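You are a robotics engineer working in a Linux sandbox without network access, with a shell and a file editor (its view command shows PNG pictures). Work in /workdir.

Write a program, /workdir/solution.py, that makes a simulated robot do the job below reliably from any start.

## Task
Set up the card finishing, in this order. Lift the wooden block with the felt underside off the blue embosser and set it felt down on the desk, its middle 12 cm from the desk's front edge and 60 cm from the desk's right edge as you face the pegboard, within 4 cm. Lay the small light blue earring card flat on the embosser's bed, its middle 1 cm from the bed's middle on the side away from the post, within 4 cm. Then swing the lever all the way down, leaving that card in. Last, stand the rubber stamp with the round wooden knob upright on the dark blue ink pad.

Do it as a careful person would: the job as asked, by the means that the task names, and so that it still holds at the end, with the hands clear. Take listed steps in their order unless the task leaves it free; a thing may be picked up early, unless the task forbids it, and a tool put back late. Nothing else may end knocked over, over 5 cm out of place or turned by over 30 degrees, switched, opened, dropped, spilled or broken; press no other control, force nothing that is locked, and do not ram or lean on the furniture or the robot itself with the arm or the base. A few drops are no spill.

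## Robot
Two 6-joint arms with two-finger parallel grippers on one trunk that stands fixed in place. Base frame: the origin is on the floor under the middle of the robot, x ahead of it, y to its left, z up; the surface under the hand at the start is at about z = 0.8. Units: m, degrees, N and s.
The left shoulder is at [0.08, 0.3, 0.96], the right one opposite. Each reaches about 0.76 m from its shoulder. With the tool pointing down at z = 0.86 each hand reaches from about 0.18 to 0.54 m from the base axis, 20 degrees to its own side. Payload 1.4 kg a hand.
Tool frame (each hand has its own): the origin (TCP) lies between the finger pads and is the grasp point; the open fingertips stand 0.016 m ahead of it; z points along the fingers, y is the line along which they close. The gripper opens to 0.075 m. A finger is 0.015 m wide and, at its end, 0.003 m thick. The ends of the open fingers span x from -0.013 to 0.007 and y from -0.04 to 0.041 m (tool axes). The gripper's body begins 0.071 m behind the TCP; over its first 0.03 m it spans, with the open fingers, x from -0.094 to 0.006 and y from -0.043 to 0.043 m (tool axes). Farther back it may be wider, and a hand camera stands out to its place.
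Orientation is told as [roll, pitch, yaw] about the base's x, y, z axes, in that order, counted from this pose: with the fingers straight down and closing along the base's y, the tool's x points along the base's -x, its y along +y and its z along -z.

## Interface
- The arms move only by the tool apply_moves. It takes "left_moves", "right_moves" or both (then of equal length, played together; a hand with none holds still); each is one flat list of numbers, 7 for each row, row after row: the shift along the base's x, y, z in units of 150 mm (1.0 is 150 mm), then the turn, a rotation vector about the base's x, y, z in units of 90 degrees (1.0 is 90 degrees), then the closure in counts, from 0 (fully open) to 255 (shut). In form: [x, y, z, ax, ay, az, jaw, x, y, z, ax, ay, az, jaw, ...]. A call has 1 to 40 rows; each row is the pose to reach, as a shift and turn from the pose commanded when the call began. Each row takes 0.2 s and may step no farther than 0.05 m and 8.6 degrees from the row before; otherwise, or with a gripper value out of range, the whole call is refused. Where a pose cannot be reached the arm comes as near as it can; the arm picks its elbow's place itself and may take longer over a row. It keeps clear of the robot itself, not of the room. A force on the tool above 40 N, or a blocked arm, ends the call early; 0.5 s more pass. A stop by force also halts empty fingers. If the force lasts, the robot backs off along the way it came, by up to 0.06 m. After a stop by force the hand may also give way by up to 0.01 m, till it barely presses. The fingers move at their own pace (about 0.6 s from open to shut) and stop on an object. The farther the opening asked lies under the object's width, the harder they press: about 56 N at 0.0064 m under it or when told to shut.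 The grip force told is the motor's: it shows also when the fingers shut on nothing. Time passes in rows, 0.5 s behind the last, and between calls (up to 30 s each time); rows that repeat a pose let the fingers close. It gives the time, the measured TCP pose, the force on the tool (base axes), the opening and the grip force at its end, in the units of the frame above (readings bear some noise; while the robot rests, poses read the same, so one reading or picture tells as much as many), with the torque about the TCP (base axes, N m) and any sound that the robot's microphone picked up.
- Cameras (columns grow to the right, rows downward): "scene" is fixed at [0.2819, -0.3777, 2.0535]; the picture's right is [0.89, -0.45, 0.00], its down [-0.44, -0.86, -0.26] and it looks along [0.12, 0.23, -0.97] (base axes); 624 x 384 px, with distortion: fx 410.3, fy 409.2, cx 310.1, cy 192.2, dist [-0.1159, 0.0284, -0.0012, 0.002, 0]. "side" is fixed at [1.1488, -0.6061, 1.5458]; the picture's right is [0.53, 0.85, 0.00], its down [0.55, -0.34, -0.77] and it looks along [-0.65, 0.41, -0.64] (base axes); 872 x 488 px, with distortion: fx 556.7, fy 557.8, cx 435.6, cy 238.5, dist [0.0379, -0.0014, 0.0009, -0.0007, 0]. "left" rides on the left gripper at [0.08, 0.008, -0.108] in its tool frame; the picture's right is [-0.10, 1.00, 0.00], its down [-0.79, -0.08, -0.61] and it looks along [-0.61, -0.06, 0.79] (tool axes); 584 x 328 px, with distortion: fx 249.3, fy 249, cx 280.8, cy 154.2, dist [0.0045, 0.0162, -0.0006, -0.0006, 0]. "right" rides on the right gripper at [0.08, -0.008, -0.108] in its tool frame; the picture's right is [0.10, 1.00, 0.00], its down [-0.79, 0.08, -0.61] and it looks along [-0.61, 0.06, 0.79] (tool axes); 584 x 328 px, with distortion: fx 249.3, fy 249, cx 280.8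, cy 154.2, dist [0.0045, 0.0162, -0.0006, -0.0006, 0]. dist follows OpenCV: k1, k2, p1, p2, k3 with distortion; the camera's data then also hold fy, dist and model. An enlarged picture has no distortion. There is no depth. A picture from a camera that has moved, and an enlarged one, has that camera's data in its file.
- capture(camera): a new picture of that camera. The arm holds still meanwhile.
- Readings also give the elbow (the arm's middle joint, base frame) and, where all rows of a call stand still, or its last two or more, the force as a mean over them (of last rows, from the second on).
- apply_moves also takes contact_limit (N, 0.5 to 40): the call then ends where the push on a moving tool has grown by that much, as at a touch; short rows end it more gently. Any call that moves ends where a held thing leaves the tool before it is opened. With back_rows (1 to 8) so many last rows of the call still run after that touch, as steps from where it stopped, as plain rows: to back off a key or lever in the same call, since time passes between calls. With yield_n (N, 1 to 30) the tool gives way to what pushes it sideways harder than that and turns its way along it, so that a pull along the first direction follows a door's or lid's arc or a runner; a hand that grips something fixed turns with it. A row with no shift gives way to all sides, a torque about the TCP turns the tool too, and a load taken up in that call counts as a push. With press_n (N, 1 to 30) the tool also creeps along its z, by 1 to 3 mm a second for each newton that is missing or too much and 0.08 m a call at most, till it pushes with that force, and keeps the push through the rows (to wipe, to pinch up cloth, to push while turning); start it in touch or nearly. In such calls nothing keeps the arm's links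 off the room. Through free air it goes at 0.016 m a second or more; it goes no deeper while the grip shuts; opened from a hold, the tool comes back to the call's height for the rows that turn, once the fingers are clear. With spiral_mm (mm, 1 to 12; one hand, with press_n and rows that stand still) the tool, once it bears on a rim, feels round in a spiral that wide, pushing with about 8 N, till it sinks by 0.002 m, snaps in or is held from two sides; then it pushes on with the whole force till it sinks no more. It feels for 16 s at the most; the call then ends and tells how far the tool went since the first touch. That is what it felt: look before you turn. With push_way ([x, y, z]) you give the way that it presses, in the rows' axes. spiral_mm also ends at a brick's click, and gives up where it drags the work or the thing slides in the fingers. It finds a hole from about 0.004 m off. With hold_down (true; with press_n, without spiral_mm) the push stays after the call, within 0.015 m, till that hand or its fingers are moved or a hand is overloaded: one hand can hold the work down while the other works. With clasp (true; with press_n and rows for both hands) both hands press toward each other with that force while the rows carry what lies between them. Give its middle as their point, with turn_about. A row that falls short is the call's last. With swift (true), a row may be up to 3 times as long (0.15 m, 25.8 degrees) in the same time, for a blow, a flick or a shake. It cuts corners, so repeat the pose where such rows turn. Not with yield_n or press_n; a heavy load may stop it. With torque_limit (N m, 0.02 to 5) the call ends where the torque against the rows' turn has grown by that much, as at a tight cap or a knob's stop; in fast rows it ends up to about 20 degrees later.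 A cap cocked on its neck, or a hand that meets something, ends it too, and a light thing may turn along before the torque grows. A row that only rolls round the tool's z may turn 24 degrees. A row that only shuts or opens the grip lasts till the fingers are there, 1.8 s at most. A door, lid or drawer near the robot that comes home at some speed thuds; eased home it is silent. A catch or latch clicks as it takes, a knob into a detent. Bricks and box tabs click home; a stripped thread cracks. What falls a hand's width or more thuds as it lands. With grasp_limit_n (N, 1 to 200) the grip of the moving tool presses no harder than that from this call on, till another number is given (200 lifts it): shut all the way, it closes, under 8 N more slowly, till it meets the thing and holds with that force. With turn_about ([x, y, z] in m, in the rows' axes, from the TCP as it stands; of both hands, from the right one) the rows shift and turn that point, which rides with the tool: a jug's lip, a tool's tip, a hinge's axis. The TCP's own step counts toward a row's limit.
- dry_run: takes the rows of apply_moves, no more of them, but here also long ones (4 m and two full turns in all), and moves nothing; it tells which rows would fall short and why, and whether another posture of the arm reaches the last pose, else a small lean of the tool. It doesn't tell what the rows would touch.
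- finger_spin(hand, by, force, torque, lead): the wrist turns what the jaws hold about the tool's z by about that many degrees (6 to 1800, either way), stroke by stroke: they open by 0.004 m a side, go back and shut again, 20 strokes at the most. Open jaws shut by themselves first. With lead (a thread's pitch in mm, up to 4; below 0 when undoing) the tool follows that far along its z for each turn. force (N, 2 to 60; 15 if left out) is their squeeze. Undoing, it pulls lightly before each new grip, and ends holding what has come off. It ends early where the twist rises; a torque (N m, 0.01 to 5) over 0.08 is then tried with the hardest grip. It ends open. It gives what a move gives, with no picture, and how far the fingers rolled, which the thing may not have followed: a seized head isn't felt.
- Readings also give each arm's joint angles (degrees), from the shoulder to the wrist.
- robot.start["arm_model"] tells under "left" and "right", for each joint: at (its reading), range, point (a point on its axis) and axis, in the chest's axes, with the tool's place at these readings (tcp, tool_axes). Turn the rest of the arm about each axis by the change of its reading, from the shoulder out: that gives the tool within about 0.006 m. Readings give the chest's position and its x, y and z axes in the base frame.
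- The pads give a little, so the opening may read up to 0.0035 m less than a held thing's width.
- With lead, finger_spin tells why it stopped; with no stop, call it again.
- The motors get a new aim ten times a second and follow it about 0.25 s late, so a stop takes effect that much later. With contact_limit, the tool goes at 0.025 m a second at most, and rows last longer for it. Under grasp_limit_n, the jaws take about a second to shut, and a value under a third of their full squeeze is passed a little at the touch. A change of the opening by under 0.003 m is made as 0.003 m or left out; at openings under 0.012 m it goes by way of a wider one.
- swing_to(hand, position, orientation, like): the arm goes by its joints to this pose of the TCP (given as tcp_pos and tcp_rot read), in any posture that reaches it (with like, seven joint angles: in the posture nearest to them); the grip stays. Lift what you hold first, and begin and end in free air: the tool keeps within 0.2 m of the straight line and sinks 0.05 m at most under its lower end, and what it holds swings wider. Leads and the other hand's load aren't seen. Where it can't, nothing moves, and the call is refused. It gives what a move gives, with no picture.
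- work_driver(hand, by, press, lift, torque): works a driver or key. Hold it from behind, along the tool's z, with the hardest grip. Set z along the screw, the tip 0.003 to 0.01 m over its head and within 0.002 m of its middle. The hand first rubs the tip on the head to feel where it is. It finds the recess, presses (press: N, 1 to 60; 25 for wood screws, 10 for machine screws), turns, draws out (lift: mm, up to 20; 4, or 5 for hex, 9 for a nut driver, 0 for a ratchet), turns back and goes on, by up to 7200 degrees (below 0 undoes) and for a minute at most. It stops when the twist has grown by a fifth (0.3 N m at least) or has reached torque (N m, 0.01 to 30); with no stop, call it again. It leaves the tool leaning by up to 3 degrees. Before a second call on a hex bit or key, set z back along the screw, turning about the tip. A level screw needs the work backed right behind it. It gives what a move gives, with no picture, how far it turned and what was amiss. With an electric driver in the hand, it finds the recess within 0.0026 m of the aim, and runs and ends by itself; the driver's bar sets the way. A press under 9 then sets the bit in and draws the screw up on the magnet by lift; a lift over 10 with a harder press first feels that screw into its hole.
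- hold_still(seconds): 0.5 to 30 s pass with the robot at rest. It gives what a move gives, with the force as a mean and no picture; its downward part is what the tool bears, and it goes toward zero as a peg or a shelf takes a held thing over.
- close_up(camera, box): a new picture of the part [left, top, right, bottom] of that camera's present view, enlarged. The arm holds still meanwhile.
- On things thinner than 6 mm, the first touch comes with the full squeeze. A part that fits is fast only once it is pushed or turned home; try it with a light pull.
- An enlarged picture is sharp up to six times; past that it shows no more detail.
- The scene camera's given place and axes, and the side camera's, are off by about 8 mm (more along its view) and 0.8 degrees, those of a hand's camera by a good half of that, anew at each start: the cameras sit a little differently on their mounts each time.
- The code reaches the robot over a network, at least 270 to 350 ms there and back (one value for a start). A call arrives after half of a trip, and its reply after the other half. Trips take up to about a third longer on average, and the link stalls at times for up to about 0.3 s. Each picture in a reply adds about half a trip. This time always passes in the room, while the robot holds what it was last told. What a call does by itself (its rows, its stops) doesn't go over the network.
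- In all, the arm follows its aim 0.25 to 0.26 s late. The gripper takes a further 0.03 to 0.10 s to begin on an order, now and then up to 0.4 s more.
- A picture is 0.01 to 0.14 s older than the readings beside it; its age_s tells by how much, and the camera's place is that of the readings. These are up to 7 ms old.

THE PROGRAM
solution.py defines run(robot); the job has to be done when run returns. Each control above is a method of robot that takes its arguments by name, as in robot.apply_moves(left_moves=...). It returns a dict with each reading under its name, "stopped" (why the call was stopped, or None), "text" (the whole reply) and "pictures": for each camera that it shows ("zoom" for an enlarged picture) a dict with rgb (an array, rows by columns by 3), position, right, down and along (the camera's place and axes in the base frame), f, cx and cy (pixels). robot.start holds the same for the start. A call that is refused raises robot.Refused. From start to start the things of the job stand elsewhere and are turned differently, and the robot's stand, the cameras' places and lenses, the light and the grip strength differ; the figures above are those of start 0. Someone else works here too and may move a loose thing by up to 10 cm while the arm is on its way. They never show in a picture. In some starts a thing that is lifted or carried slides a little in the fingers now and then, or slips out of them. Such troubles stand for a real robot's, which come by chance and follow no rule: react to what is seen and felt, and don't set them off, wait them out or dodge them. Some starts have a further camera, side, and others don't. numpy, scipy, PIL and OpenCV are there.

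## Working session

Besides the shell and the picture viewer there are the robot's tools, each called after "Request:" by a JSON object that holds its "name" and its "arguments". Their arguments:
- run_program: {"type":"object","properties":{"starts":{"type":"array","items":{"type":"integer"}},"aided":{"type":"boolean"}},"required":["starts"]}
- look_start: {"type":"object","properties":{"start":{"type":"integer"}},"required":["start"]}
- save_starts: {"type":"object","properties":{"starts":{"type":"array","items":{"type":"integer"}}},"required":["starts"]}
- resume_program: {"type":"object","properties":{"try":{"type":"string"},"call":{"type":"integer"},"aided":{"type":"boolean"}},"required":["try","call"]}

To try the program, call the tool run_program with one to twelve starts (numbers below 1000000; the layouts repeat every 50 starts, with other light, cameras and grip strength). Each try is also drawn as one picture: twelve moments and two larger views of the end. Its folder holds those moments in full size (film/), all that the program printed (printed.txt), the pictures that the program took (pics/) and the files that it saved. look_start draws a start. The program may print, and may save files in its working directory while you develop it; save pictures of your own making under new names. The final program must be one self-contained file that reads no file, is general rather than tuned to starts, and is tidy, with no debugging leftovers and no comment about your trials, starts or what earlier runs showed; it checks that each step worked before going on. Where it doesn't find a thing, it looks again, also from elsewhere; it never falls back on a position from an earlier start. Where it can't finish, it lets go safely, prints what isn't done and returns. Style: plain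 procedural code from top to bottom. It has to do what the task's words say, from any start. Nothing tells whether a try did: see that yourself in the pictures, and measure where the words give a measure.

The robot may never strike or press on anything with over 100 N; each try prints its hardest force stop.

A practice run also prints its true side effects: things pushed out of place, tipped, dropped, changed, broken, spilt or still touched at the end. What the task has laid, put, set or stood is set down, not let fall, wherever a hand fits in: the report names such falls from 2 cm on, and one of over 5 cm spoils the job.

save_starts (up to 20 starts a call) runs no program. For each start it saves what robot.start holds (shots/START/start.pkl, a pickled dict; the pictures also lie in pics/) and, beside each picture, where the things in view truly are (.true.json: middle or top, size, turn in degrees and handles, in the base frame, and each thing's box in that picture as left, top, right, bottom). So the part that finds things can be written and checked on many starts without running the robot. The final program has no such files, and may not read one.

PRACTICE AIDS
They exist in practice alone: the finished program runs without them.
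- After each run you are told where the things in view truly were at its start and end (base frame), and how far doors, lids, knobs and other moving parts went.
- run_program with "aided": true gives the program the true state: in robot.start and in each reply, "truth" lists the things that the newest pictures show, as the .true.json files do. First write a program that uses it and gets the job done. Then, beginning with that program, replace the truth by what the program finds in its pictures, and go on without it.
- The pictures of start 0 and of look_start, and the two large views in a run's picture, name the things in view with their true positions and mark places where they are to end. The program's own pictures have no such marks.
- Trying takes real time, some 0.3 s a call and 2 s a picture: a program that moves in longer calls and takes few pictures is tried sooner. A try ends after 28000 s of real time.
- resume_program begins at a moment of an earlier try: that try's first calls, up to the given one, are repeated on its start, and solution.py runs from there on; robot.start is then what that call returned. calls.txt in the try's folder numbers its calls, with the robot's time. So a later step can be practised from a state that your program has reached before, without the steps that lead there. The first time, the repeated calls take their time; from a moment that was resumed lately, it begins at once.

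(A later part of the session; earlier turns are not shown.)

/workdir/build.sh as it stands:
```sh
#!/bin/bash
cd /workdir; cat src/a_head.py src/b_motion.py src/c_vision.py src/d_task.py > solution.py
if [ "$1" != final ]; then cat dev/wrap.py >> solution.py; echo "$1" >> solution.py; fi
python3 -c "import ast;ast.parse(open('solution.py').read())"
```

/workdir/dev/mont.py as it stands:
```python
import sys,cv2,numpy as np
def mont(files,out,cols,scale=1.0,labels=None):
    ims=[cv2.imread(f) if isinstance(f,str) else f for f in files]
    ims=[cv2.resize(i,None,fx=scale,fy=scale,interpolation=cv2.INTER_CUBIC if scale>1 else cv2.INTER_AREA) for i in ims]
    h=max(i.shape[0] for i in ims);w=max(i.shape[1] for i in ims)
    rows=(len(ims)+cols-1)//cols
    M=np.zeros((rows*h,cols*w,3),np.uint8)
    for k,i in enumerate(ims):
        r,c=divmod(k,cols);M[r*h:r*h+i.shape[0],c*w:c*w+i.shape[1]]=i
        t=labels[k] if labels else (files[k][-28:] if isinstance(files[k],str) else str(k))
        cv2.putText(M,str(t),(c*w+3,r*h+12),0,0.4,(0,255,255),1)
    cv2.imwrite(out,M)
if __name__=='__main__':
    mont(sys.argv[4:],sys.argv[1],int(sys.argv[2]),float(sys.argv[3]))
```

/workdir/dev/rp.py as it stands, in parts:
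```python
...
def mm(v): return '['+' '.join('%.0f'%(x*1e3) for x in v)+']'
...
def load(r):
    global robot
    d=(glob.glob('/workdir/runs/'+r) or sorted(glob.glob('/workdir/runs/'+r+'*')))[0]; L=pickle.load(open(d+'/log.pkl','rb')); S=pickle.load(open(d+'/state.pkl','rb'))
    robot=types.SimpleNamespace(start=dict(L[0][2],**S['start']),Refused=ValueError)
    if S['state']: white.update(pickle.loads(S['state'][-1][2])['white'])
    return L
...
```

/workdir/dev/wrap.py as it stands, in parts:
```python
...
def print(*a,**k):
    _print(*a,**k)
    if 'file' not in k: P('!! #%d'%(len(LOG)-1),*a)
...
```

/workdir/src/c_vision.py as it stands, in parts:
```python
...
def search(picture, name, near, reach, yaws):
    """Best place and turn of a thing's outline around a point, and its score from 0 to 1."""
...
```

Request:
{"name": "run_program", "arguments": {"starts": [68,152,163,1070,1012,1013,173,89], "aided": true}}

```text
start 68: the program ran to its end; ended at 538 s after 223 calls; force stops 0; side effects: none; picture: runs/075_start68/film.png
truly, at the start (base frame, m): felt wiping block middle [0.445, 0.005, 0.829], turned -90.0 degrees; desk front top [0.38, 0.0, 0.8], turned -90.0 degrees; earring card middle [0.321, -0.026, 0.8], turned 102.0 degrees; embosser bed top [0.46, 0.05, 0.812], turned -90.0 degrees; embosser lever middle [0.484, 0.05, 0.88], turned to -0.0 degrees (shut 0.0, open 45.0); rubber stamp middle [0.502, 0.22, 0.839], turned 97.0 degrees; ink pad middle [0.305, 0.145, 0.807], turned -65.0 degrees; red jar lid middle [0.565, 0.29, 0.867], turned -90.0 degrees; red bead jar middle [0.565, 0.29, 0.835], turned -90.0 degrees; blue jar lid middle [0.565, 0.365, 0.867], turned -90.0 degrees; blue bead jar middle [0.565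, 0.365, 0.835], turned -90.0 degrees; white jar lid middle [0.565, 0.44, 0.867], turned -90.0 degrees; white bead jar middle [0.565, 0.44, 0.835], turned -90.0 degrees; index card middle [0.565, -0.47, 0.801], turned -90.0 degrees; card embosser middle [0.465, 0.05, 0.821], turned -90.0 degrees; resin pendant middle [0.68, 0.29, 0.803], turned 0.0 degrees
truly, at the end (base frame, m): felt wiping block middle [0.353, -0.207, 0.817], turned -89.0 degrees; desk front top [0.38, 0.0, 0.8], turned -90.0 degrees; earring card middle [0.444, 0.052, 0.812], turned 138.0 degrees; embosser bed top [0.46, 0.05, 0.812], turned -90.0 degrees; embosser lever middle [0.484, 0.05, 0.88], turned to -0.0 degrees (shut 0.0, open 45.0); rubber stamp middle [0.303, 0.146, 0.854], turned 114.0 degrees; ink pad middle [0.305, 0.145, 0.807], turned -65.0 degrees; left top drawer middle [0.441, 0.596, 0.672], slid to 0.0 (shut 0.0, open 0.36)
truly, parts that move: embosser lever turns from 0 (shut) to 45 (open) degrees: -0 at the start, -0 to 43.8 on the way, -0 at the end; right top drawer slides from 0 (shut) to 360 (open) mm: 0 at the start, 0 to 0 on the way, 0 at the end; wide shallow drawer slides from 0 (shut) to 360 (open) mm: 0 at the start, 0 to 0 on the way, 0 at the end; tare key slides from 0 (shut) to 2 (open) mm: -0 at the start, -0 to -0 on the way, -0 at the end; left top drawer slides from 0 (shut) to 360 (open) mm: 0 at the start, 0 to 0 on the way, 0 at the end; mirror head turns from 0 (shut) to 35 (open) degrees: 0 at the start, 0 to 0 on the way, 0 at the end; right middle drawer slides from 0 (shut) to 360 (open) mm: 0 at the start, 0 to 0 on the way, 0 at the end; counter zero key slides from 0 (shut) to 2 (open) mm: -0 at the start, -0 to -0 on the way, -0 at the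 end
All done.

start 152: the program ran to its end; ended at 539 s after 222 calls; force stops 0; side effects: none; picture: runs/075_start152/film.png
truly, at the start (base frame, m): felt wiping block middle [0.495, 0.005, 0.829], turned -90.0 degrees; desk front top [0.43, 0.0, 0.8], turned -90.0 degrees; earring card middle [0.526, -0.074, 0.8], turned -78.0 degrees; embosser bed top [0.51, 0.05, 0.812], turned -90.0 degrees; embosser lever middle [0.534, 0.05, 0.88], turned to -0.0 degrees (shut 0.0, open 45.0); rubber stamp middle [0.54, 0.294, 0.839], turned 84.0 degrees; ink pad middle [0.372, 0.134, 0.807], turned -87.0 degrees; red jar lid middle [0.615, 0.29, 0.867], turned -90.0 degrees; red bead jar middle [0.615, 0.29, 0.835], turned -90.0 degrees; blue jar lid middle [0.615, 0.365, 0.867], turned -90.0 degrees; blue bead jar middle [0.615, 0.365, 0.835], turned -90.0 degrees; white jar lid middle [0.615, 0.44, 0.867], turned -90.0 degrees; white bead jar middle [0.615, 0.44, 0.835], turned -90.0 degrees; index card middle [0.615, -0.47, 0.801], turned -90.0 degrees; card embosser middle [0.515, 0.05, 0.821], turned -90.0 degrees; bangle middle [0.62, 0.53, 0.803], turned -90.0 degrees
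truly, at the end (base frame, m): felt wiping block middle [0.409, -0.205, 0.817], turned -91.0 degrees; desk front top [0.43, 0.0, 0.8], turned -90.0 degrees; earring card middle [0.501, 0.048, 0.812], turned -45.0 degrees; embosser bed top [0.51, 0.05, 0.812], turned -90.0 degrees; embosser lever middle [0.534, 0.05, 0.88], turned to -0.0 degrees (shut 0.0, open 45.0); rubber stamp middle [0.373, 0.133, 0.854], turned 95.0 degrees; ink pad middle [0.372, 0.134, 0.807], turned -87.0 degrees
truly, parts that move: embosser lever turns from 0 (shut) to 45 (open) degrees: -0 at the start, -0 to 43.5 on the way, -0 at the end; right top drawer slides from 0 (shut) to 360 (open) mm: 0 at the start, 0 to 0 on the way, 0 at the end; wide shallow drawer slides from 0 (shut) to 360 (open) mm: 0 at the start, 0 to 0 on the way, 0 at the end; counter plus key slides from 0 (shut) to 2 (open) mm: -0 at the start, -0 to -0 on the way, -0 at the end; mirror light key slides from 0 (shut) to 2 (open) mm: -0 at the start, -0 to -0 on the way, -0 at the end; mirror head turns from 0 (shut) to 35 (open) degrees: 0 at the start, 0 to 0 on the way, 0 at the end; tare key slides from 0 (shut) to 2 (open) mm: -0 at the start, -0 to -0 on the way, -0 at the end; counter zero key slides from 0 (shut) to 2 (open) mm: -0 at the start, -0 to -0 on the way, -0 at the end
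All done.

start 163: the program ran to its end; ended at 523 s after 210 calls; force stops 0; side effects: none; picture: runs/075_start163/film.png
truly, at the start (base frame, m): felt wiping block middle [0.495, 0.005, 0.829], turned -90.0 degrees; desk front top [0.43, 0.0, 0.8], turned -90.0 degrees; earring card middle [0.333, -0.113, 0.8], turned 119.0 degrees; embosser bed top [0.51, 0.05, 0.812], turned -90.0 degrees; embosser lever middle [0.534, 0.05, 0.88], turned to -0.0 degrees (shut 0.0, open 45.0); rubber stamp middle [0.548, 0.206, 0.839], turned 65.0 degrees; ink pad middle [0.34, 0.149, 0.807], turned -144.0 degrees; red jar lid middle [0.615, 0.29, 0.867], turned -90.0 degrees; red bead jar middle [0.615, 0.29, 0.835], turned -90.0 degrees; blue jar lid middle [0.615, 0.365, 0.867], turned -90.0 degrees; blue bead jar middle [0.615, 0.365, 0.835], turned -90.0 degrees; white jar lid middle [0.615, 0.44, 0.867], turned -90.0 degrees; white bead jar middle [0.615, 0.44, 0.835], turned -90.0 degrees; index card middle [0.615, -0.47, 0.801], turned -90.0 degrees; card embosser middle [0.515, 0.05, 0.821], turned -90.0 degrees; bangle middle [0.62, 0.53, 0.803], turned -90.0 degrees
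truly, at the end (base frame, m): felt wiping block middle [0.412, -0.206, 0.817], turned -91.0 degrees; desk front top [0.43, 0.0, 0.8], turned -90.0 degrees; earring card middle [0.498, 0.054, 0.812], turned 139.0 degrees; embosser bed top [0.51, 0.05, 0.812], turned -90.0 degrees; embosser lever middle [0.534, 0.05, 0.88], turned to -0.0 degrees (shut 0.0, open 45.0); rubber stamp middle [0.343, 0.141, 0.854], turned 36.0 degrees; ink pad middle [0.34, 0.149, 0.807], turned -144.0 degrees
truly, parts that move: embosser lever turns from 0 (shut) to 45 (open) degrees: -0 at the start, -0 to 43.7 on the way, -0 at the end; right top drawer slides from 0 (shut) to 360 (open) mm: 0 at the start, 0 to 0 on the way, 0 at the end; wide shallow drawer slides from 0 (shut) to 360 (open) mm: 0 at the start, 0 to 0 on the way, 0 at the end; counter plus key slides from 0 (shut) to 2 (open) mm: -0 at the start, -0 to -0 on the way, -0 at the end; mirror light key slides from 0 (shut) to 2 (open) mm: -0 at the start, -0 to -0 on the way, -0 at the end; mirror head turns from 0 (shut) to 35 (open) degrees: 0 at the start, 0 to 0 on the way, 0 at the end; right middle drawer slides from 0 (shut) to 360 (open) mm: 0 at the start, 0 to 0 on the way, 0 at the end; counter zero key slides from 0 (shut) to 2 (open) mm: -0 at the start, -0 to -0 on the way, -0 at the end
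All done.

start 1070: the program ran to its end; ended at 483 s after 204 calls; force stops 0; side effects: none; picture: runs/075_start1070/film.png
truly, at the start (base frame, m): felt wiping block middle [0.445, -0.045, 0.829], turned -90.0 degrees; desk front top [0.38, -0.05, 0.8], turned -90.0 degrees; earring card middle [0.51, -0.172, 0.8], turned 176.0 degrees; embosser bed top [0.46, 0.0, 0.812], turned -90.0 degrees; embosser lever middle [0.484, 0.0, 0.88], turned to -0.0 degrees (shut 0.0, open 45.0); rubber stamp middle [0.432, 0.203, 0.839], turned 148.0 degrees; ink pad middle [0.327, 0.051, 0.807], turned -177.0 degrees; blue jar lid middle [0.565, 0.315, 0.867], turned -90.0 degrees; blue bead jar middle [0.565, 0.315, 0.835], turned -90.0 degrees; red jar lid middle [0.565, 0.24, 0.867], turned -90.0 degrees; red bead jar middle [0.565, 0.24, 0.835], turned -90.0 degrees; white jar lid middle [0.565, 0.39, 0.867], turned -90.0 degrees; white bead jar middle [0.565, 0.39, 0.835], turned -90.0 degrees; bangle middle [0.57, 0.48, 0.803], turned -90.0 degrees; index card middle [0.565, -0.52, 0.801], turned -90.0 degrees; resin pendant middle [0.68, 0.295, 0.803], turned 0.0 degrees
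truly, at the end (base frame, m): felt wiping block middle [0.361, -0.257, 0.817], turned -90.0 degrees; desk front top [0.38, -0.05, 0.8], turned -90.0 degrees; earring card middle [0.452, -0.003, 0.812], turned -140.0 degrees; embosser bed top [0.46, 0.0, 0.812], turned -90.0 degrees; embosser lever middle [0.484, 0.0, 0.88], turned to -0.0 degrees (shut 0.0, open 45.0); rubber stamp middle [0.322, 0.051, 0.854], turned -179.0 degrees; ink pad middle [0.327, 0.051, 0.807], turned -177.0 degrees
truly, parts that move: embosser lever turns from 0 (shut) to 45 (open) degrees: -0 at the start, -0 to 43.5 on the way, -0 at the end; wide shallow drawer slides from 0 (shut) to 360 (open) mm: 0 at the start, 0 to 0 on the way, 0 at the end; right top drawer slides from 0 (shut) to 360 (open) mm: 0 at the start, 0 to 0 on the way, 0 at the end; tare key slides from 0 (shut) to 2 (open) mm: -0 at the start, -0 to -0 on the way, -0 at the end; counter plus key slides from 0 (shut) to 2 (open) mm: -0 at the start, -0 to -0 on the way, -0 at the end; mirror light key slides from 0 (shut) to 2 (open) mm: -0 at the start, -0 to -0 on the way, -0 at the end; mirror head turns from 0 (shut) to 35 (open) degrees: 0 at the start, 0 to 0 on the way, 0 at the end; counter zero key slides from 0 (shut) to 2 (open) mm: -0 at the start, -0 to -0 on the way, -0 at the end
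All done.

start 1012: the program ran to its end; ended at 537 s after 221 calls; force stops 0; side effects: none; picture: runs/075_start1012/film.png
truly, at the start (base frame, m): felt wiping block middle [0.445, 0.005, 0.829], turned -90.0 degrees; desk front top [0.38, 0.0, 0.8], turned -90.0 degrees; earring card middle [0.457, -0.13, 0.8], turned -55.0 degrees; embosser bed top [0.46, 0.05, 0.812], turned -90.0 degrees; embosser lever middle [0.484, 0.05, 0.88], turned to -0.0 degrees (shut 0.0, open 45.0); rubber stamp middle [0.495, 0.223, 0.839], turned -9.0 degrees; ink pad middle [0.417, 0.31, 0.807], turned 106.0 degrees; red jar lid middle [0.565, 0.29, 0.867], turned -90.0 degrees; red bead jar middle [0.565, 0.29, 0.835], turned -90.0 degrees; blue jar lid middle [0.565, 0.365, 0.867], turned -90.0 degrees; blue bead jar middle [0.565, 0.365, 0.835], turned -90.0 degrees; white jar lid middle [0.565, 0.44, 0.867], turned -90.0 degrees; white bead jar middle [0.565, 0.44, 0.835], turned -90.0 degrees; index card middle [0.565, -0.47, 0.801], turned -90.0 degrees; card embosser middle [0.465, 0.05, 0.821], turned -90.0 degrees; resin pendant middle [0.68, 0.29, 0.803], turned 0.0 degrees
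truly, at the end (base frame, m): felt wiping block middle [0.366, -0.199, 0.817], turned -91.0 degrees; desk front top [0.38, 0.0, 0.8], turned -90.0 degrees; earring card middle [0.451, 0.054, 0.812], turned -18.0 degrees; embosser bed top [0.46, 0.05, 0.812], turned -90.0 degrees; embosser lever middle [0.484, 0.05, 0.88], turned to -0.0 degrees (shut 0.0, open 45.0); rubber stamp middle [0.41, 0.314, 0.854], turned -75.0 degrees; ink pad middle [0.417, 0.31, 0.807], turned 106.0 degrees
truly, parts that move: embosser lever turns from 0 (shut) to 45 (open) degrees: -0 at the start, -0 to 43.9 on the way, -0 at the end; right top drawer slides from 0 (shut) to 360 (open) mm: 0 at the start, 0 to 0 on the way, 0 at the end; wide shallow drawer slides from 0 (shut) to 360 (open) mm: 0 at the start, 0 to 0 on the way, 0 at the end; counter plus key slides from 0 (shut) to 2 (open) mm: -0 at the start, -0 to -0 on the way, -0 at the end; left top drawer slides from 0 (shut) to 360 (open) mm: 0 at the start, 0 to 0 on the way, 0 at the end; tare key slides from 0 (shut) to 2 (open) mm: -0 at the start, -0 to -0 on the way, -0 at the end; mirror light key slides from 0 (shut) to 2 (open) mm: -0 at the start, -0 to -0 on the way, -0 at the end; mirror head turns from 0 (shut) to 35 (open) degrees: 0 at the start, 0 to 0 on the way, 0 at the end
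All done.

start 1013: the program ran to its end; ended at 517 s after 217 calls; force stops 0; side effects: none; picture: runs/075_start1013/film.png
truly, at the start (base frame, m): felt wiping block middle [0.495, 0.005, 0.829], turned -90.0 degrees; desk front top [0.43, 0.0, 0.8], turned -90.0 degrees; earring card middle [0.333, -0.113, 0.8], turned 119.0 degrees; embosser bed top [0.51, 0.05, 0.812], turned -90.0 degrees; embosser lever middle [0.534, 0.05, 0.88], turned to -0.0 degrees (shut 0.0, open 45.0); rubber stamp middle [0.548, 0.206, 0.839], turned 65.0 degrees; ink pad middle [0.34, 0.149, 0.807], turned -144.0 degrees; red jar lid middle [0.615, 0.29, 0.867], turned -90.0 degrees; red bead jar middle [0.615, 0.29, 0.835], turned -90.0 degrees; blue jar lid middle [0.615, 0.365, 0.867], turned -90.0 degrees; blue bead jar middle [0.615, 0.365, 0.835], turned -90.0 degrees; white jar lid middle [0.615, 0.44, 0.867], turned -90.0 degrees; white bead jar middle [0.615, 0.44, 0.835], turned -90.0 degrees; index card middle [0.615, -0.47, 0.801], turned -90.0 degrees; card embosser middle [0.515, 0.05, 0.821], turned -90.0 degrees; bangle middle [0.62, 0.53, 0.803], turned -90.0 degrees
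truly, at the end (base frame, m): felt wiping block middle [0.406, -0.203, 0.817], turned -91.0 degrees; desk front top [0.43, 0.0, 0.8], turned -90.0 degrees; earring card middle [0.498, 0.052, 0.812], turned 142.0 degrees; embosser bed top [0.51, 0.05, 0.812], turned -90.0 degrees; embosser lever middle [0.534, 0.05, 0.88], turned to -0.0 degrees (shut 0.0, open 45.0); rubber stamp middle [0.341, 0.145, 0.854], turned 36.0 degrees; ink pad middle [0.34, 0.149, 0.807], turned -144.0 degrees
truly, parts that move: embosser lever turns from 0 (shut) to 45 (open) degrees: -0 at the start, -0 to 43.7 on the way, -0 at the end; right top drawer slides from 0 (shut) to 360 (open) mm: 0 at the start, 0 to 0 on the way, 0 at the end; wide shallow drawer slides from 0 (shut) to 360 (open) mm: 0 at the start, 0 to 0 on the way, 0 at the end; counter plus key slides from 0 (shut) to 2 (open) mm: -0 at the start, -0 to -0 on the way, -0 at the end; mirror head turns from 0 (shut) to 35 (open) degrees: 0 at the start, 0 to 0 on the way, 0 at the end; right middle drawer slides from 0 (shut) to 360 (open) mm: 0 at the start, 0 to 0 on the way, 0 at the end; mirror light key slides from 0 (shut) to 2 (open) mm: -0 at the start, -0 to -0 on the way, -0 at the end; tare key slides from 0 (shut) to 2 (open) mm: -0 at the start, -0 to -0 on the way, -0 at the end
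All done.

start 173: the program ran to its end; ended at 511 s after 205 calls; force stops 0; side effects: none; picture: runs/075_start173/film.png
truly, at the start (base frame, m): felt wiping block middle [0.495, -0.045, 0.829], turned -90.0 degrees; desk front top [0.43, -0.05, 0.8], turned -90.0 degrees; earring card middle [0.553, -0.139, 0.8], turned 14.0 degrees; embosser bed top [0.51, 0.0, 0.812], turned -90.0 degrees; embosser lever middle [0.534, 0.0, 0.88], turned to -0.0 degrees (shut 0.0, open 45.0); rubber stamp middle [0.536, 0.195, 0.839], turned 131.0 degrees; ink pad middle [0.374, 0.284, 0.807], turned -113.0 degrees; blue jar lid middle [0.615, 0.315, 0.867], turned -90.0 degrees; blue bead jar middle [0.615, 0.315, 0.835], turned -90.0 degrees; red jar lid middle [0.615, 0.24, 0.867], turned -90.0 degrees; red bead jar middle [0.615, 0.24, 0.835], turned -90.0 degrees; white jar lid middle [0.615, 0.39, 0.867], turned -90.0 degrees; white bead jar middle [0.615, 0.39, 0.835], turned -90.0 degrees; bangle middle [0.62, 0.48, 0.803], turned -90.0 degrees; index card middle [0.615, -0.52, 0.801], turned -90.0 degrees; card embosser middle [0.515, 0.0, 0.821], turned -90.0 degrees
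truly, at the end (base frame, m): felt wiping block middle [0.417, -0.236, 0.817], turned -91.0 degrees; desk front top [0.43, -0.05, 0.8], turned -90.0 degrees; earring card middle [0.505, 0.002, 0.812], turned 50.0 degrees; embosser bed top [0.51, 0.0, 0.812], turned -90.0 degrees; embosser lever middle [0.534, 0.0, 0.88], turned to -0.0 degrees (shut 0.0, open 45.0); rubber stamp middle [0.372, 0.285, 0.854], turned 67.0 degrees; ink pad middle [0.374, 0.284, 0.807], turned -113.0 degrees
truly, parts that move: embosser lever turns from 0 (shut) to 45 (open) degrees: -0 at the start, -0 to 43.3 on the way, -0 at the end; wide shallow drawer slides from 0 (shut) to 360 (open) mm: 0 at the start, 0 to 0 on the way, 0 at the end; right top drawer slides from 0 (shut) to 360 (open) mm: 0 at the start, 0 to 0 on the way, 0 at the end; tare key slides from 0 (shut) to 2 (open) mm: -0 at the start, -0 to -0 on the way, -0 at the end; mirror light key slides from 0 (shut) to 2 (open) mm: -0 at the start, -0 to -0 on the way, -0 at the end; mirror head turns from 0 (shut) to 35 (open) degrees: 0 at the start, 0 to 0 on the way, 0 at the end; right middle drawer slides from 0 (shut) to 360 (open) mm: 0 at the start, 0 to 0 on the way, 0 at the end; counter plus key slides from 0 (shut) to 2 (open) mm: -0 at the start, -0 to -0 on the way, -0 at the end
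All done.

start 89: the program ran to its end; ended at 535 s after 230 calls; force stops 0; side effects: none; picture: runs/075_start89/film.png
truly, at the start (base frame, m): felt wiping block middle [0.445, 0.005, 0.829], turned -90.0 degrees; desk front top [0.38, 0.0, 0.8], turned -90.0 degrees; earring card middle [0.43, -0.162, 0.8], turned -78.0 degrees; embosser bed top [0.46, 0.05, 0.812], turned -90.0 degrees; embosser lever middle [0.484, 0.05, 0.88], turned to -0.0 degrees (shut 0.0, open 45.0); rubber stamp middle [0.487, 0.353, 0.839], turned -133.0 degrees; ink pad middle [0.468, 0.235, 0.807], turned 138.0 degrees; red jar lid middle [0.565, 0.29, 0.867], turned -90.0 degrees; red bead jar middle [0.565, 0.29, 0.835], turned -90.0 degrees; blue jar lid middle [0.565, 0.365, 0.867], turned -90.0 degrees; blue bead jar middle [0.565, 0.365, 0.835], turned -90.0 degrees; white jar lid middle [0.565, 0.44, 0.867], turned -90.0 degrees; white bead jar middle [0.565, 0.44, 0.835], turned -90.0 degrees; index card middle [0.565, -0.47, 0.801], turned -90.0 degrees; card embosser middle [0.465, 0.05, 0.821], turned -90.0 degrees; resin pendant middle [0.68, 0.29, 0.803], turned 0.0 degrees
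truly, at the end (base frame, m): felt wiping block middle [0.363, -0.185, 0.817], turned -91.0 degrees; desk front top [0.38, 0.0, 0.8], turned -90.0 degrees; earring card middle [0.461, 0.02, 0.812], turned -52.0 degrees; embosser bed top [0.456, 0.049, 0.812], turned -91.0 degrees; embosser lever middle [0.48, 0.048, 0.88], turned to -0.0 degrees (shut 0.0, open 45.0); rubber stamp middle [0.468, 0.237, 0.854], turned 142.0 degrees; ink pad middle [0.468, 0.235, 0.807], turned 138.0 degrees; right top drawer middle [0.44, -0.575, 0.672], slid to 0.0 (shut 0.0, open 0.36)
truly, parts that move: embosser lever turns from 0 (shut) to 45 (open) degrees: -0 at the start, -0 to 43.4 on the way, -0 at the end; wide shallow drawer slides from 0 (shut) to 360 (open) mm: 0 at the start, 0 to 0 on the way, 0 at the end; counter plus key slides from 0 (shut) to 2 (open) mm: -0 at the start, -0 to -0 on the way, -0 at the end; tare key slides from 0 (shut) to 2 (open) mm: -0 at the start, -0 to -0 on the way, -0 at the end; mirror head turns from 0 (shut) to 35 (open) degrees: 0 at the start, 0 to 0 on the way, 0 at the end; right top drawer slides from 0 (shut) to 360 (open) mm: 0 at the start, 0 to 0 on the way, 0 at the end; counter zero key slides from 0 (shut) to 2 (open) mm: -0 at the start, -0 to -0 on the way, -0 at the end; mirror light key slides from 0 (shut) to 2 (open) mm: -0 at the start, -0 to -0 on the way, -0 at the end
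All done.
```

```bash
cd /workdir && python3 dev/acc.py 075
```

```text
075_start1012 block [6 1]     goal est [5 1]     seen off [-7 5]    | card [1 4]     emb [0 0]    lev 43.9 | stamp [6 6]     dyaw -1 z 854 t 534
075_start1013 block [-4 -3]   goal est [-4 -1]   seen off [2 -1]    | card [-2 2]    emb [0 0]    lev 43.7 | stamp [2 4]     dyaw 0 z 854 t 515
075_start1070 block [1 -7]    goal est [-2 -9]   seen off [10 -8]   | card [2 -3]    emb [0 0]    lev 43.5 | stamp [5 -0]    dyaw -2 z 854 t 480
075_start152  block [-1 -5]   goal est [1 -3]    seen off [1 -5]    | card [1 -2]    emb [0 0]    lev 43.5 | stamp [1 1]     dyaw 2 z 854 t 536
075_start163  block [2 -6]    goal est [4 -4]    seen off [1 4]     | card [-2 4]    emb [0 0]    lev 43.7 | stamp [2 8]     dyaw 0 z 854 t 520
075_start173  block [7 14]    goal est [7 10]    seen off [3 17]    | card [5 2]     emb [0 0]    lev 43.3 | stamp [-0 -2]   dyaw 0 z 854 t 508
075_start68   block [-7 -7]   goal est [-4 -4]   seen off [-6 -4]   | card [-6 2]    emb [0 0]    lev 43.8 | stamp [-2 -1]   dyaw -1 z 854 t 535
075_start89   block [3 15]    goal est [2 12]    seen off [1 21]    | card [15 -29]  emb [-4 -1]  lev 43.4 | stamp [1 -1]    dyaw 4 z 854 t 532
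```

```bash
cd /workdir && sed -n '/== pinch_card/,/== swing_lever/p' runs/075_start89/log.txt | cut -c1-150; grep "card on plate" runs/075_start89/log.txt | cut -c1-130; grep -h "card on plate (" runs/0[4-7]*/log.txt | python3 -c "
import sys,re,numpy as np
E=[]
for l in sys.stdin:
    m=re.search(r\"\('\[(\S+) (\S+) \S+\]', \d+\) card\[(\S+) (\S+) .*?embosser\[(\S+) (\S+)\",l)
    if m: a=np.array(m.groups(),float); t=a[2:4]-a[4:6]+[15,0]; E.append([np.hypot(*a[:2]),np.hypot(*t),np.hypot(*(a[:2]-t))])
E=np.array(E); print(len(E),'meas err pct',np.percentile(E[:,2],[50,90,99,100]).round(1)); print(E[(E[:,1]>20)|(E[:,0]>20)].round(0).tolist())"; grep -l "== nudge_card" runs/0[4-7]*/log.txt | tr '\n' ' '
```

```text
== pinch_card #139 t=298 0.01423108121144148
 #140 grip 0.036 -> 0.0361 0.1 card[254 -578 800] y-94 t0
 #142 travel right [209 -590 910] err [0 -0 -1] q [-92  33   0 112  49  13 -14]
 #143 right sees card [246 -581 794] y-3 tilt -4 4 a1.00 v1.00 err [-8 -3 -6] yaw 1
 #144 move [200 -581 875] err [-1 1 -1] 0  
 #145 right sees card [246 -583 793] y-3 tilt -4 5 a0.97 v1.00 err [-8 -5 -7] yaw 1
 #146 move [175 -583 844] err [-0 -1 -1] 0  
 #147 move [180 -584 799] err [0 -0 -0] 0 * 
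 #148 move [215 -583 799] err [-0 2 1] 0 * 
 #149 grip 0.000 -> 0.0 51.3 card[255 -579 806] y-94 t11
 #150 move [220 -583 817] err [0 1 -0] 0  card[259 -578 816] y-94 t13
 #151 move [275 -583 834] err [-0 4 -1] 0  card[310 -573 824] y-93 t23
== put_card_on_bed #151 t=326
 #152 move [385 -560 872] err [0 0 1] 0  card[410 -555 850] y-98 t45
 #153 move [433 -217 872] err [-5 0 2] 1  card[448 -215 846] y-78 t47
 #154 move [412 -28 877] err [0 1 -1] 0  card[432 -22 848] y-50 t41
 #155 right sees embosser [463 58 810] y-2 tilt 0 -3 a0.83 v0.72 err [-2 8 10] yaw -2
 #156 move [408 24 864] err [-2 -1 -4] 1  card[431 29 833] y-50 t32
 #157 move [430 44 860] err [-0 0 -2] 0 * card[455 50 831] y-50 t31
 #158 move [430 44 850] err [1 1 4] 1  card[457 52 828] y-50 t30
 #159 grip 0.022 -> 0.022 0.0 card[455 50 822] y-51 t18
 #160 move [414 29 861] err [0 -0 1] 0  
== card_on_bed #161 t=357
 #164 travel right [384 -32 958] err [-0 -0 -5] q [ 40  30   0  72  64  87 -10]
 #165 grip 0.075 -> 0.0749 0.1 
 #166 right sees embosser [462 61 803] y1 tilt -0 -5 a0.94 v0.96 err [-3 11 3] yaw 1
 #166 card on plate ('[3 0 0]', 40) card[454 49 812] y-50 t0 embosser[465 50 821] y-90 t0
== swing_lever #166 t=369
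 #166 card on plate ('[3 0 0]', 40) card[454 49 812] y-50 t0 embosser[465 50 821] y-90 t0
 #195 card on plate ('[14 -28 0]', 40) card[461 20 812] y-52 t0 embosser[461 49 821] y-91 t0
 #225 card on plate ('[14 -28 0]', 40) card[461 20 812] y-52 t0 embosser[461 49 821] y-91 t0
383 meas err pct [ 1.   2.8 11.2 11.2]
[[40.0, 41.0, 1.0], [41.0, 41.0, 0.0], [40.0, 41.0, 1.0], [41.0, 41.0, 0.0], [41.0, 41.0, 0.0], [41.0, 41.0, 0.0], [41.0, 41.0, 0.0], [43.0, 43.0, 2.0], [39.0, 49.0, 11.0], [39.0, 49.0, 11.0], [39.0, 49.0, 11.0], [39.0, 49.0, 11.0], [39.0, 49.0, 11.0], [39.0, 49.0, 11.0], [39.0, 49.0, 11.0], [39.0, 49.0, 11.0], [39.0, 49.0, 11.0], [39.0, 49.0, 11.0], [39.0, 49.0, 11.0], [39.0, 49.0, 11.0], [39.0, 49.0, 11.0], [39.0, 49.0, 11.0], [39.0, 49.0, 11.0], [44.0, 45.0, 1.0], [44.0, 45.0, 1.0], [44.0, 45.0, 1.0], [44.0, 45.0, 1.0], [44.0, 45.0, 1.0], [44.0, 45.0, 1.0], [44.0, 45.0, 1.0], [57.0, 57.0, 1.0], [57.0, 57.0, 1.0], [57.0, 57.0, 2.0], [57.0, 57.0, 1.0], [57.0, 57.0, 2.0], [57.0, 57.0, 1.0], [57.0, 57.0, 1.0], [54.0, 54.0, 1.0], [54.0, 54.0, 1.0], [54.0, 54.0, 1.0], [52.0, 54.0, 1.0], [54.0, 54.0, 1.0], [52.0, 54.0, 1.0], [54.0, 54.0, 1.0], [52.0, 54.0, 1.0], [54.0, 54.0, 1.0], [54.0, 54.0, 1.0], [54.0, 54.0, 1.0], [54.0, 54.0, 1.0], [54.0, 54.0, 1.0], [54.0, 54.0, 1.0], [54.0, 54.0, 1.0], [51.0, 54.0, 4.0], [53.0, 54.0, 1.0], [52.0, 54.0, 1.0], [53.0, 54.0, 1.0], [53.0, 54.0, 1.0], [53.0, 54.0, 1.0], [54.0, 54.0, 1.0], [52.0, 54.0, 1.0], [52.0, 54.0, 2.0], [54.0, 54.0, 1.0], [51.0, 54.0, 3.0], [53.0, 54.0, 1.0], [52.0, 54.0, 1.0], [41.0, 41.0, 0.0], [40.0, 40.0, 1.0], [38.0, 38.0, 1.0], [36.0, 35.0, 1.0], [34.0, 34.0, 0.0], [32.0, 33.0, 2.0], [31.0, 30.0, 2.0], [30.0, 30.0, 1.0], [44.0, 45.0, 1.0], [38.0, 39.0, 1.0], [33.0, 32.0, 1.0], [27.0, 27.0, 0.0], [57.0,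 57.0, 1.0], [22.0, 21.0, 1.0], [41.0, 41.0, 0.0], [54.0, 54.0, 1.0], [47.0, 47.0, 1.0], [34.0, 35.0, 1.0], [33.0, 34.0, 1.0], [28.0, 28.0, 1.0], [27.0, 28.0, 1.0], [31.0, 33.0, 1.0], [31.0, 33.0, 1.0]]
runs/046_start56/log.txt runs/047_start59/log.txt runs/048_start66/log.txt runs/049_start56/log.txt runs/050_start67/log.txt runs/055_start113/log.txt runs/055_start118/log.txt runs/055_start119/log.txt 
```

```bash
cd /workdir && python3 - <<'E'
exec(open('/workdir/dev/rp.py').read())
L=load('075_start89'); last=None
for i in range(164,197):
    n,k,o=L[i]
    T={t['name']:t for t in o.get('truth') or []}
    c=T.get('earring card'); lv=T.get('embosser lever')
    s=(mm(c['centre']) if c else None)
    if s and s!=last or i in(172,176,180,184,188): print(i,n,'card',s,'lever',lv and lv['now'],'L',mm(o['left_tcp_pos']),'R',mm(o['right_tcp_pos']))
    last=s or last
E
```

```text
164 apply_moves card [454 49 812] lever -0.0 L [112 596 999] R [384 -32 953]
172 apply_moves card [454 49 812] lever -0.0 L [450 70 992] R [114 -598 998]
176 apply_moves card [454 49 812] lever -0.0 L [449 54 971] R [114 -598 998]
180 apply_moves card [454 49 812] lever -0.0 L [452 56 950] R [114 -597 998]
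183 apply_moves card [466 21 812] lever 41.8 L [395 54 878] R [113 -597 998]
184 apply_moves card [466 21 812] lever 43.4 L [394 55 873] R [113 -597 998]
188 apply_moves card [461 20 812] lever -0.0 L [413 55 975] R [113 -597 998]
```

```bash
cd /workdir && cp -r src src_bak_075 && ./build.sh final && wc -l solution.py && awk 'length>120' solution.py; grep -n -i "truth\|open(\|pickle\|debug\|start [0-9]\|trial" solution.py; tail -14 solution.py; md5sum solution.py
```

```text
1494 solution.py
584:        def misses(trial):
585:            return ((project(picture, place(points, trial)) - edges) * normals).sum(axis=1)[good] + trial[6]
587:        def cost(trial):
588:            miss = misses(trial) / (span / 3)
589:            return np.r_[0.6 * np.sign(miss) * np.sqrt(np.log1p(miss ** 2)), (trial - first) / doubt]
        read_colours(picture, camera)


def run(given):
    set_up(given)
    steps = [(look_round, 'find the things'), (get_card_ready, "slide the card to the desk's edge"),
             (move_block, 'set the block on the desk'), (lay_card, 'lay the card on the bed'),
             (swing_lever, 'swing the lever down'), (stand_stamp, 'stand the stamp on the ink pad'),
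             (lay_card, 'make sure of the card'), (move_block, 'make sure of the block'),
             (stand_stamp, 'make sure of the stamp')]
    while steps and succeeds(steps[0][0], 7):
        steps.pop(0)
    succeeds(survey, 2)
    print('Not done: ' + ', '.join(words for _, words in steps) if steps else 'All done.')
1fb65b3ca5ece6e0d604702d435ef677  solution.py
```

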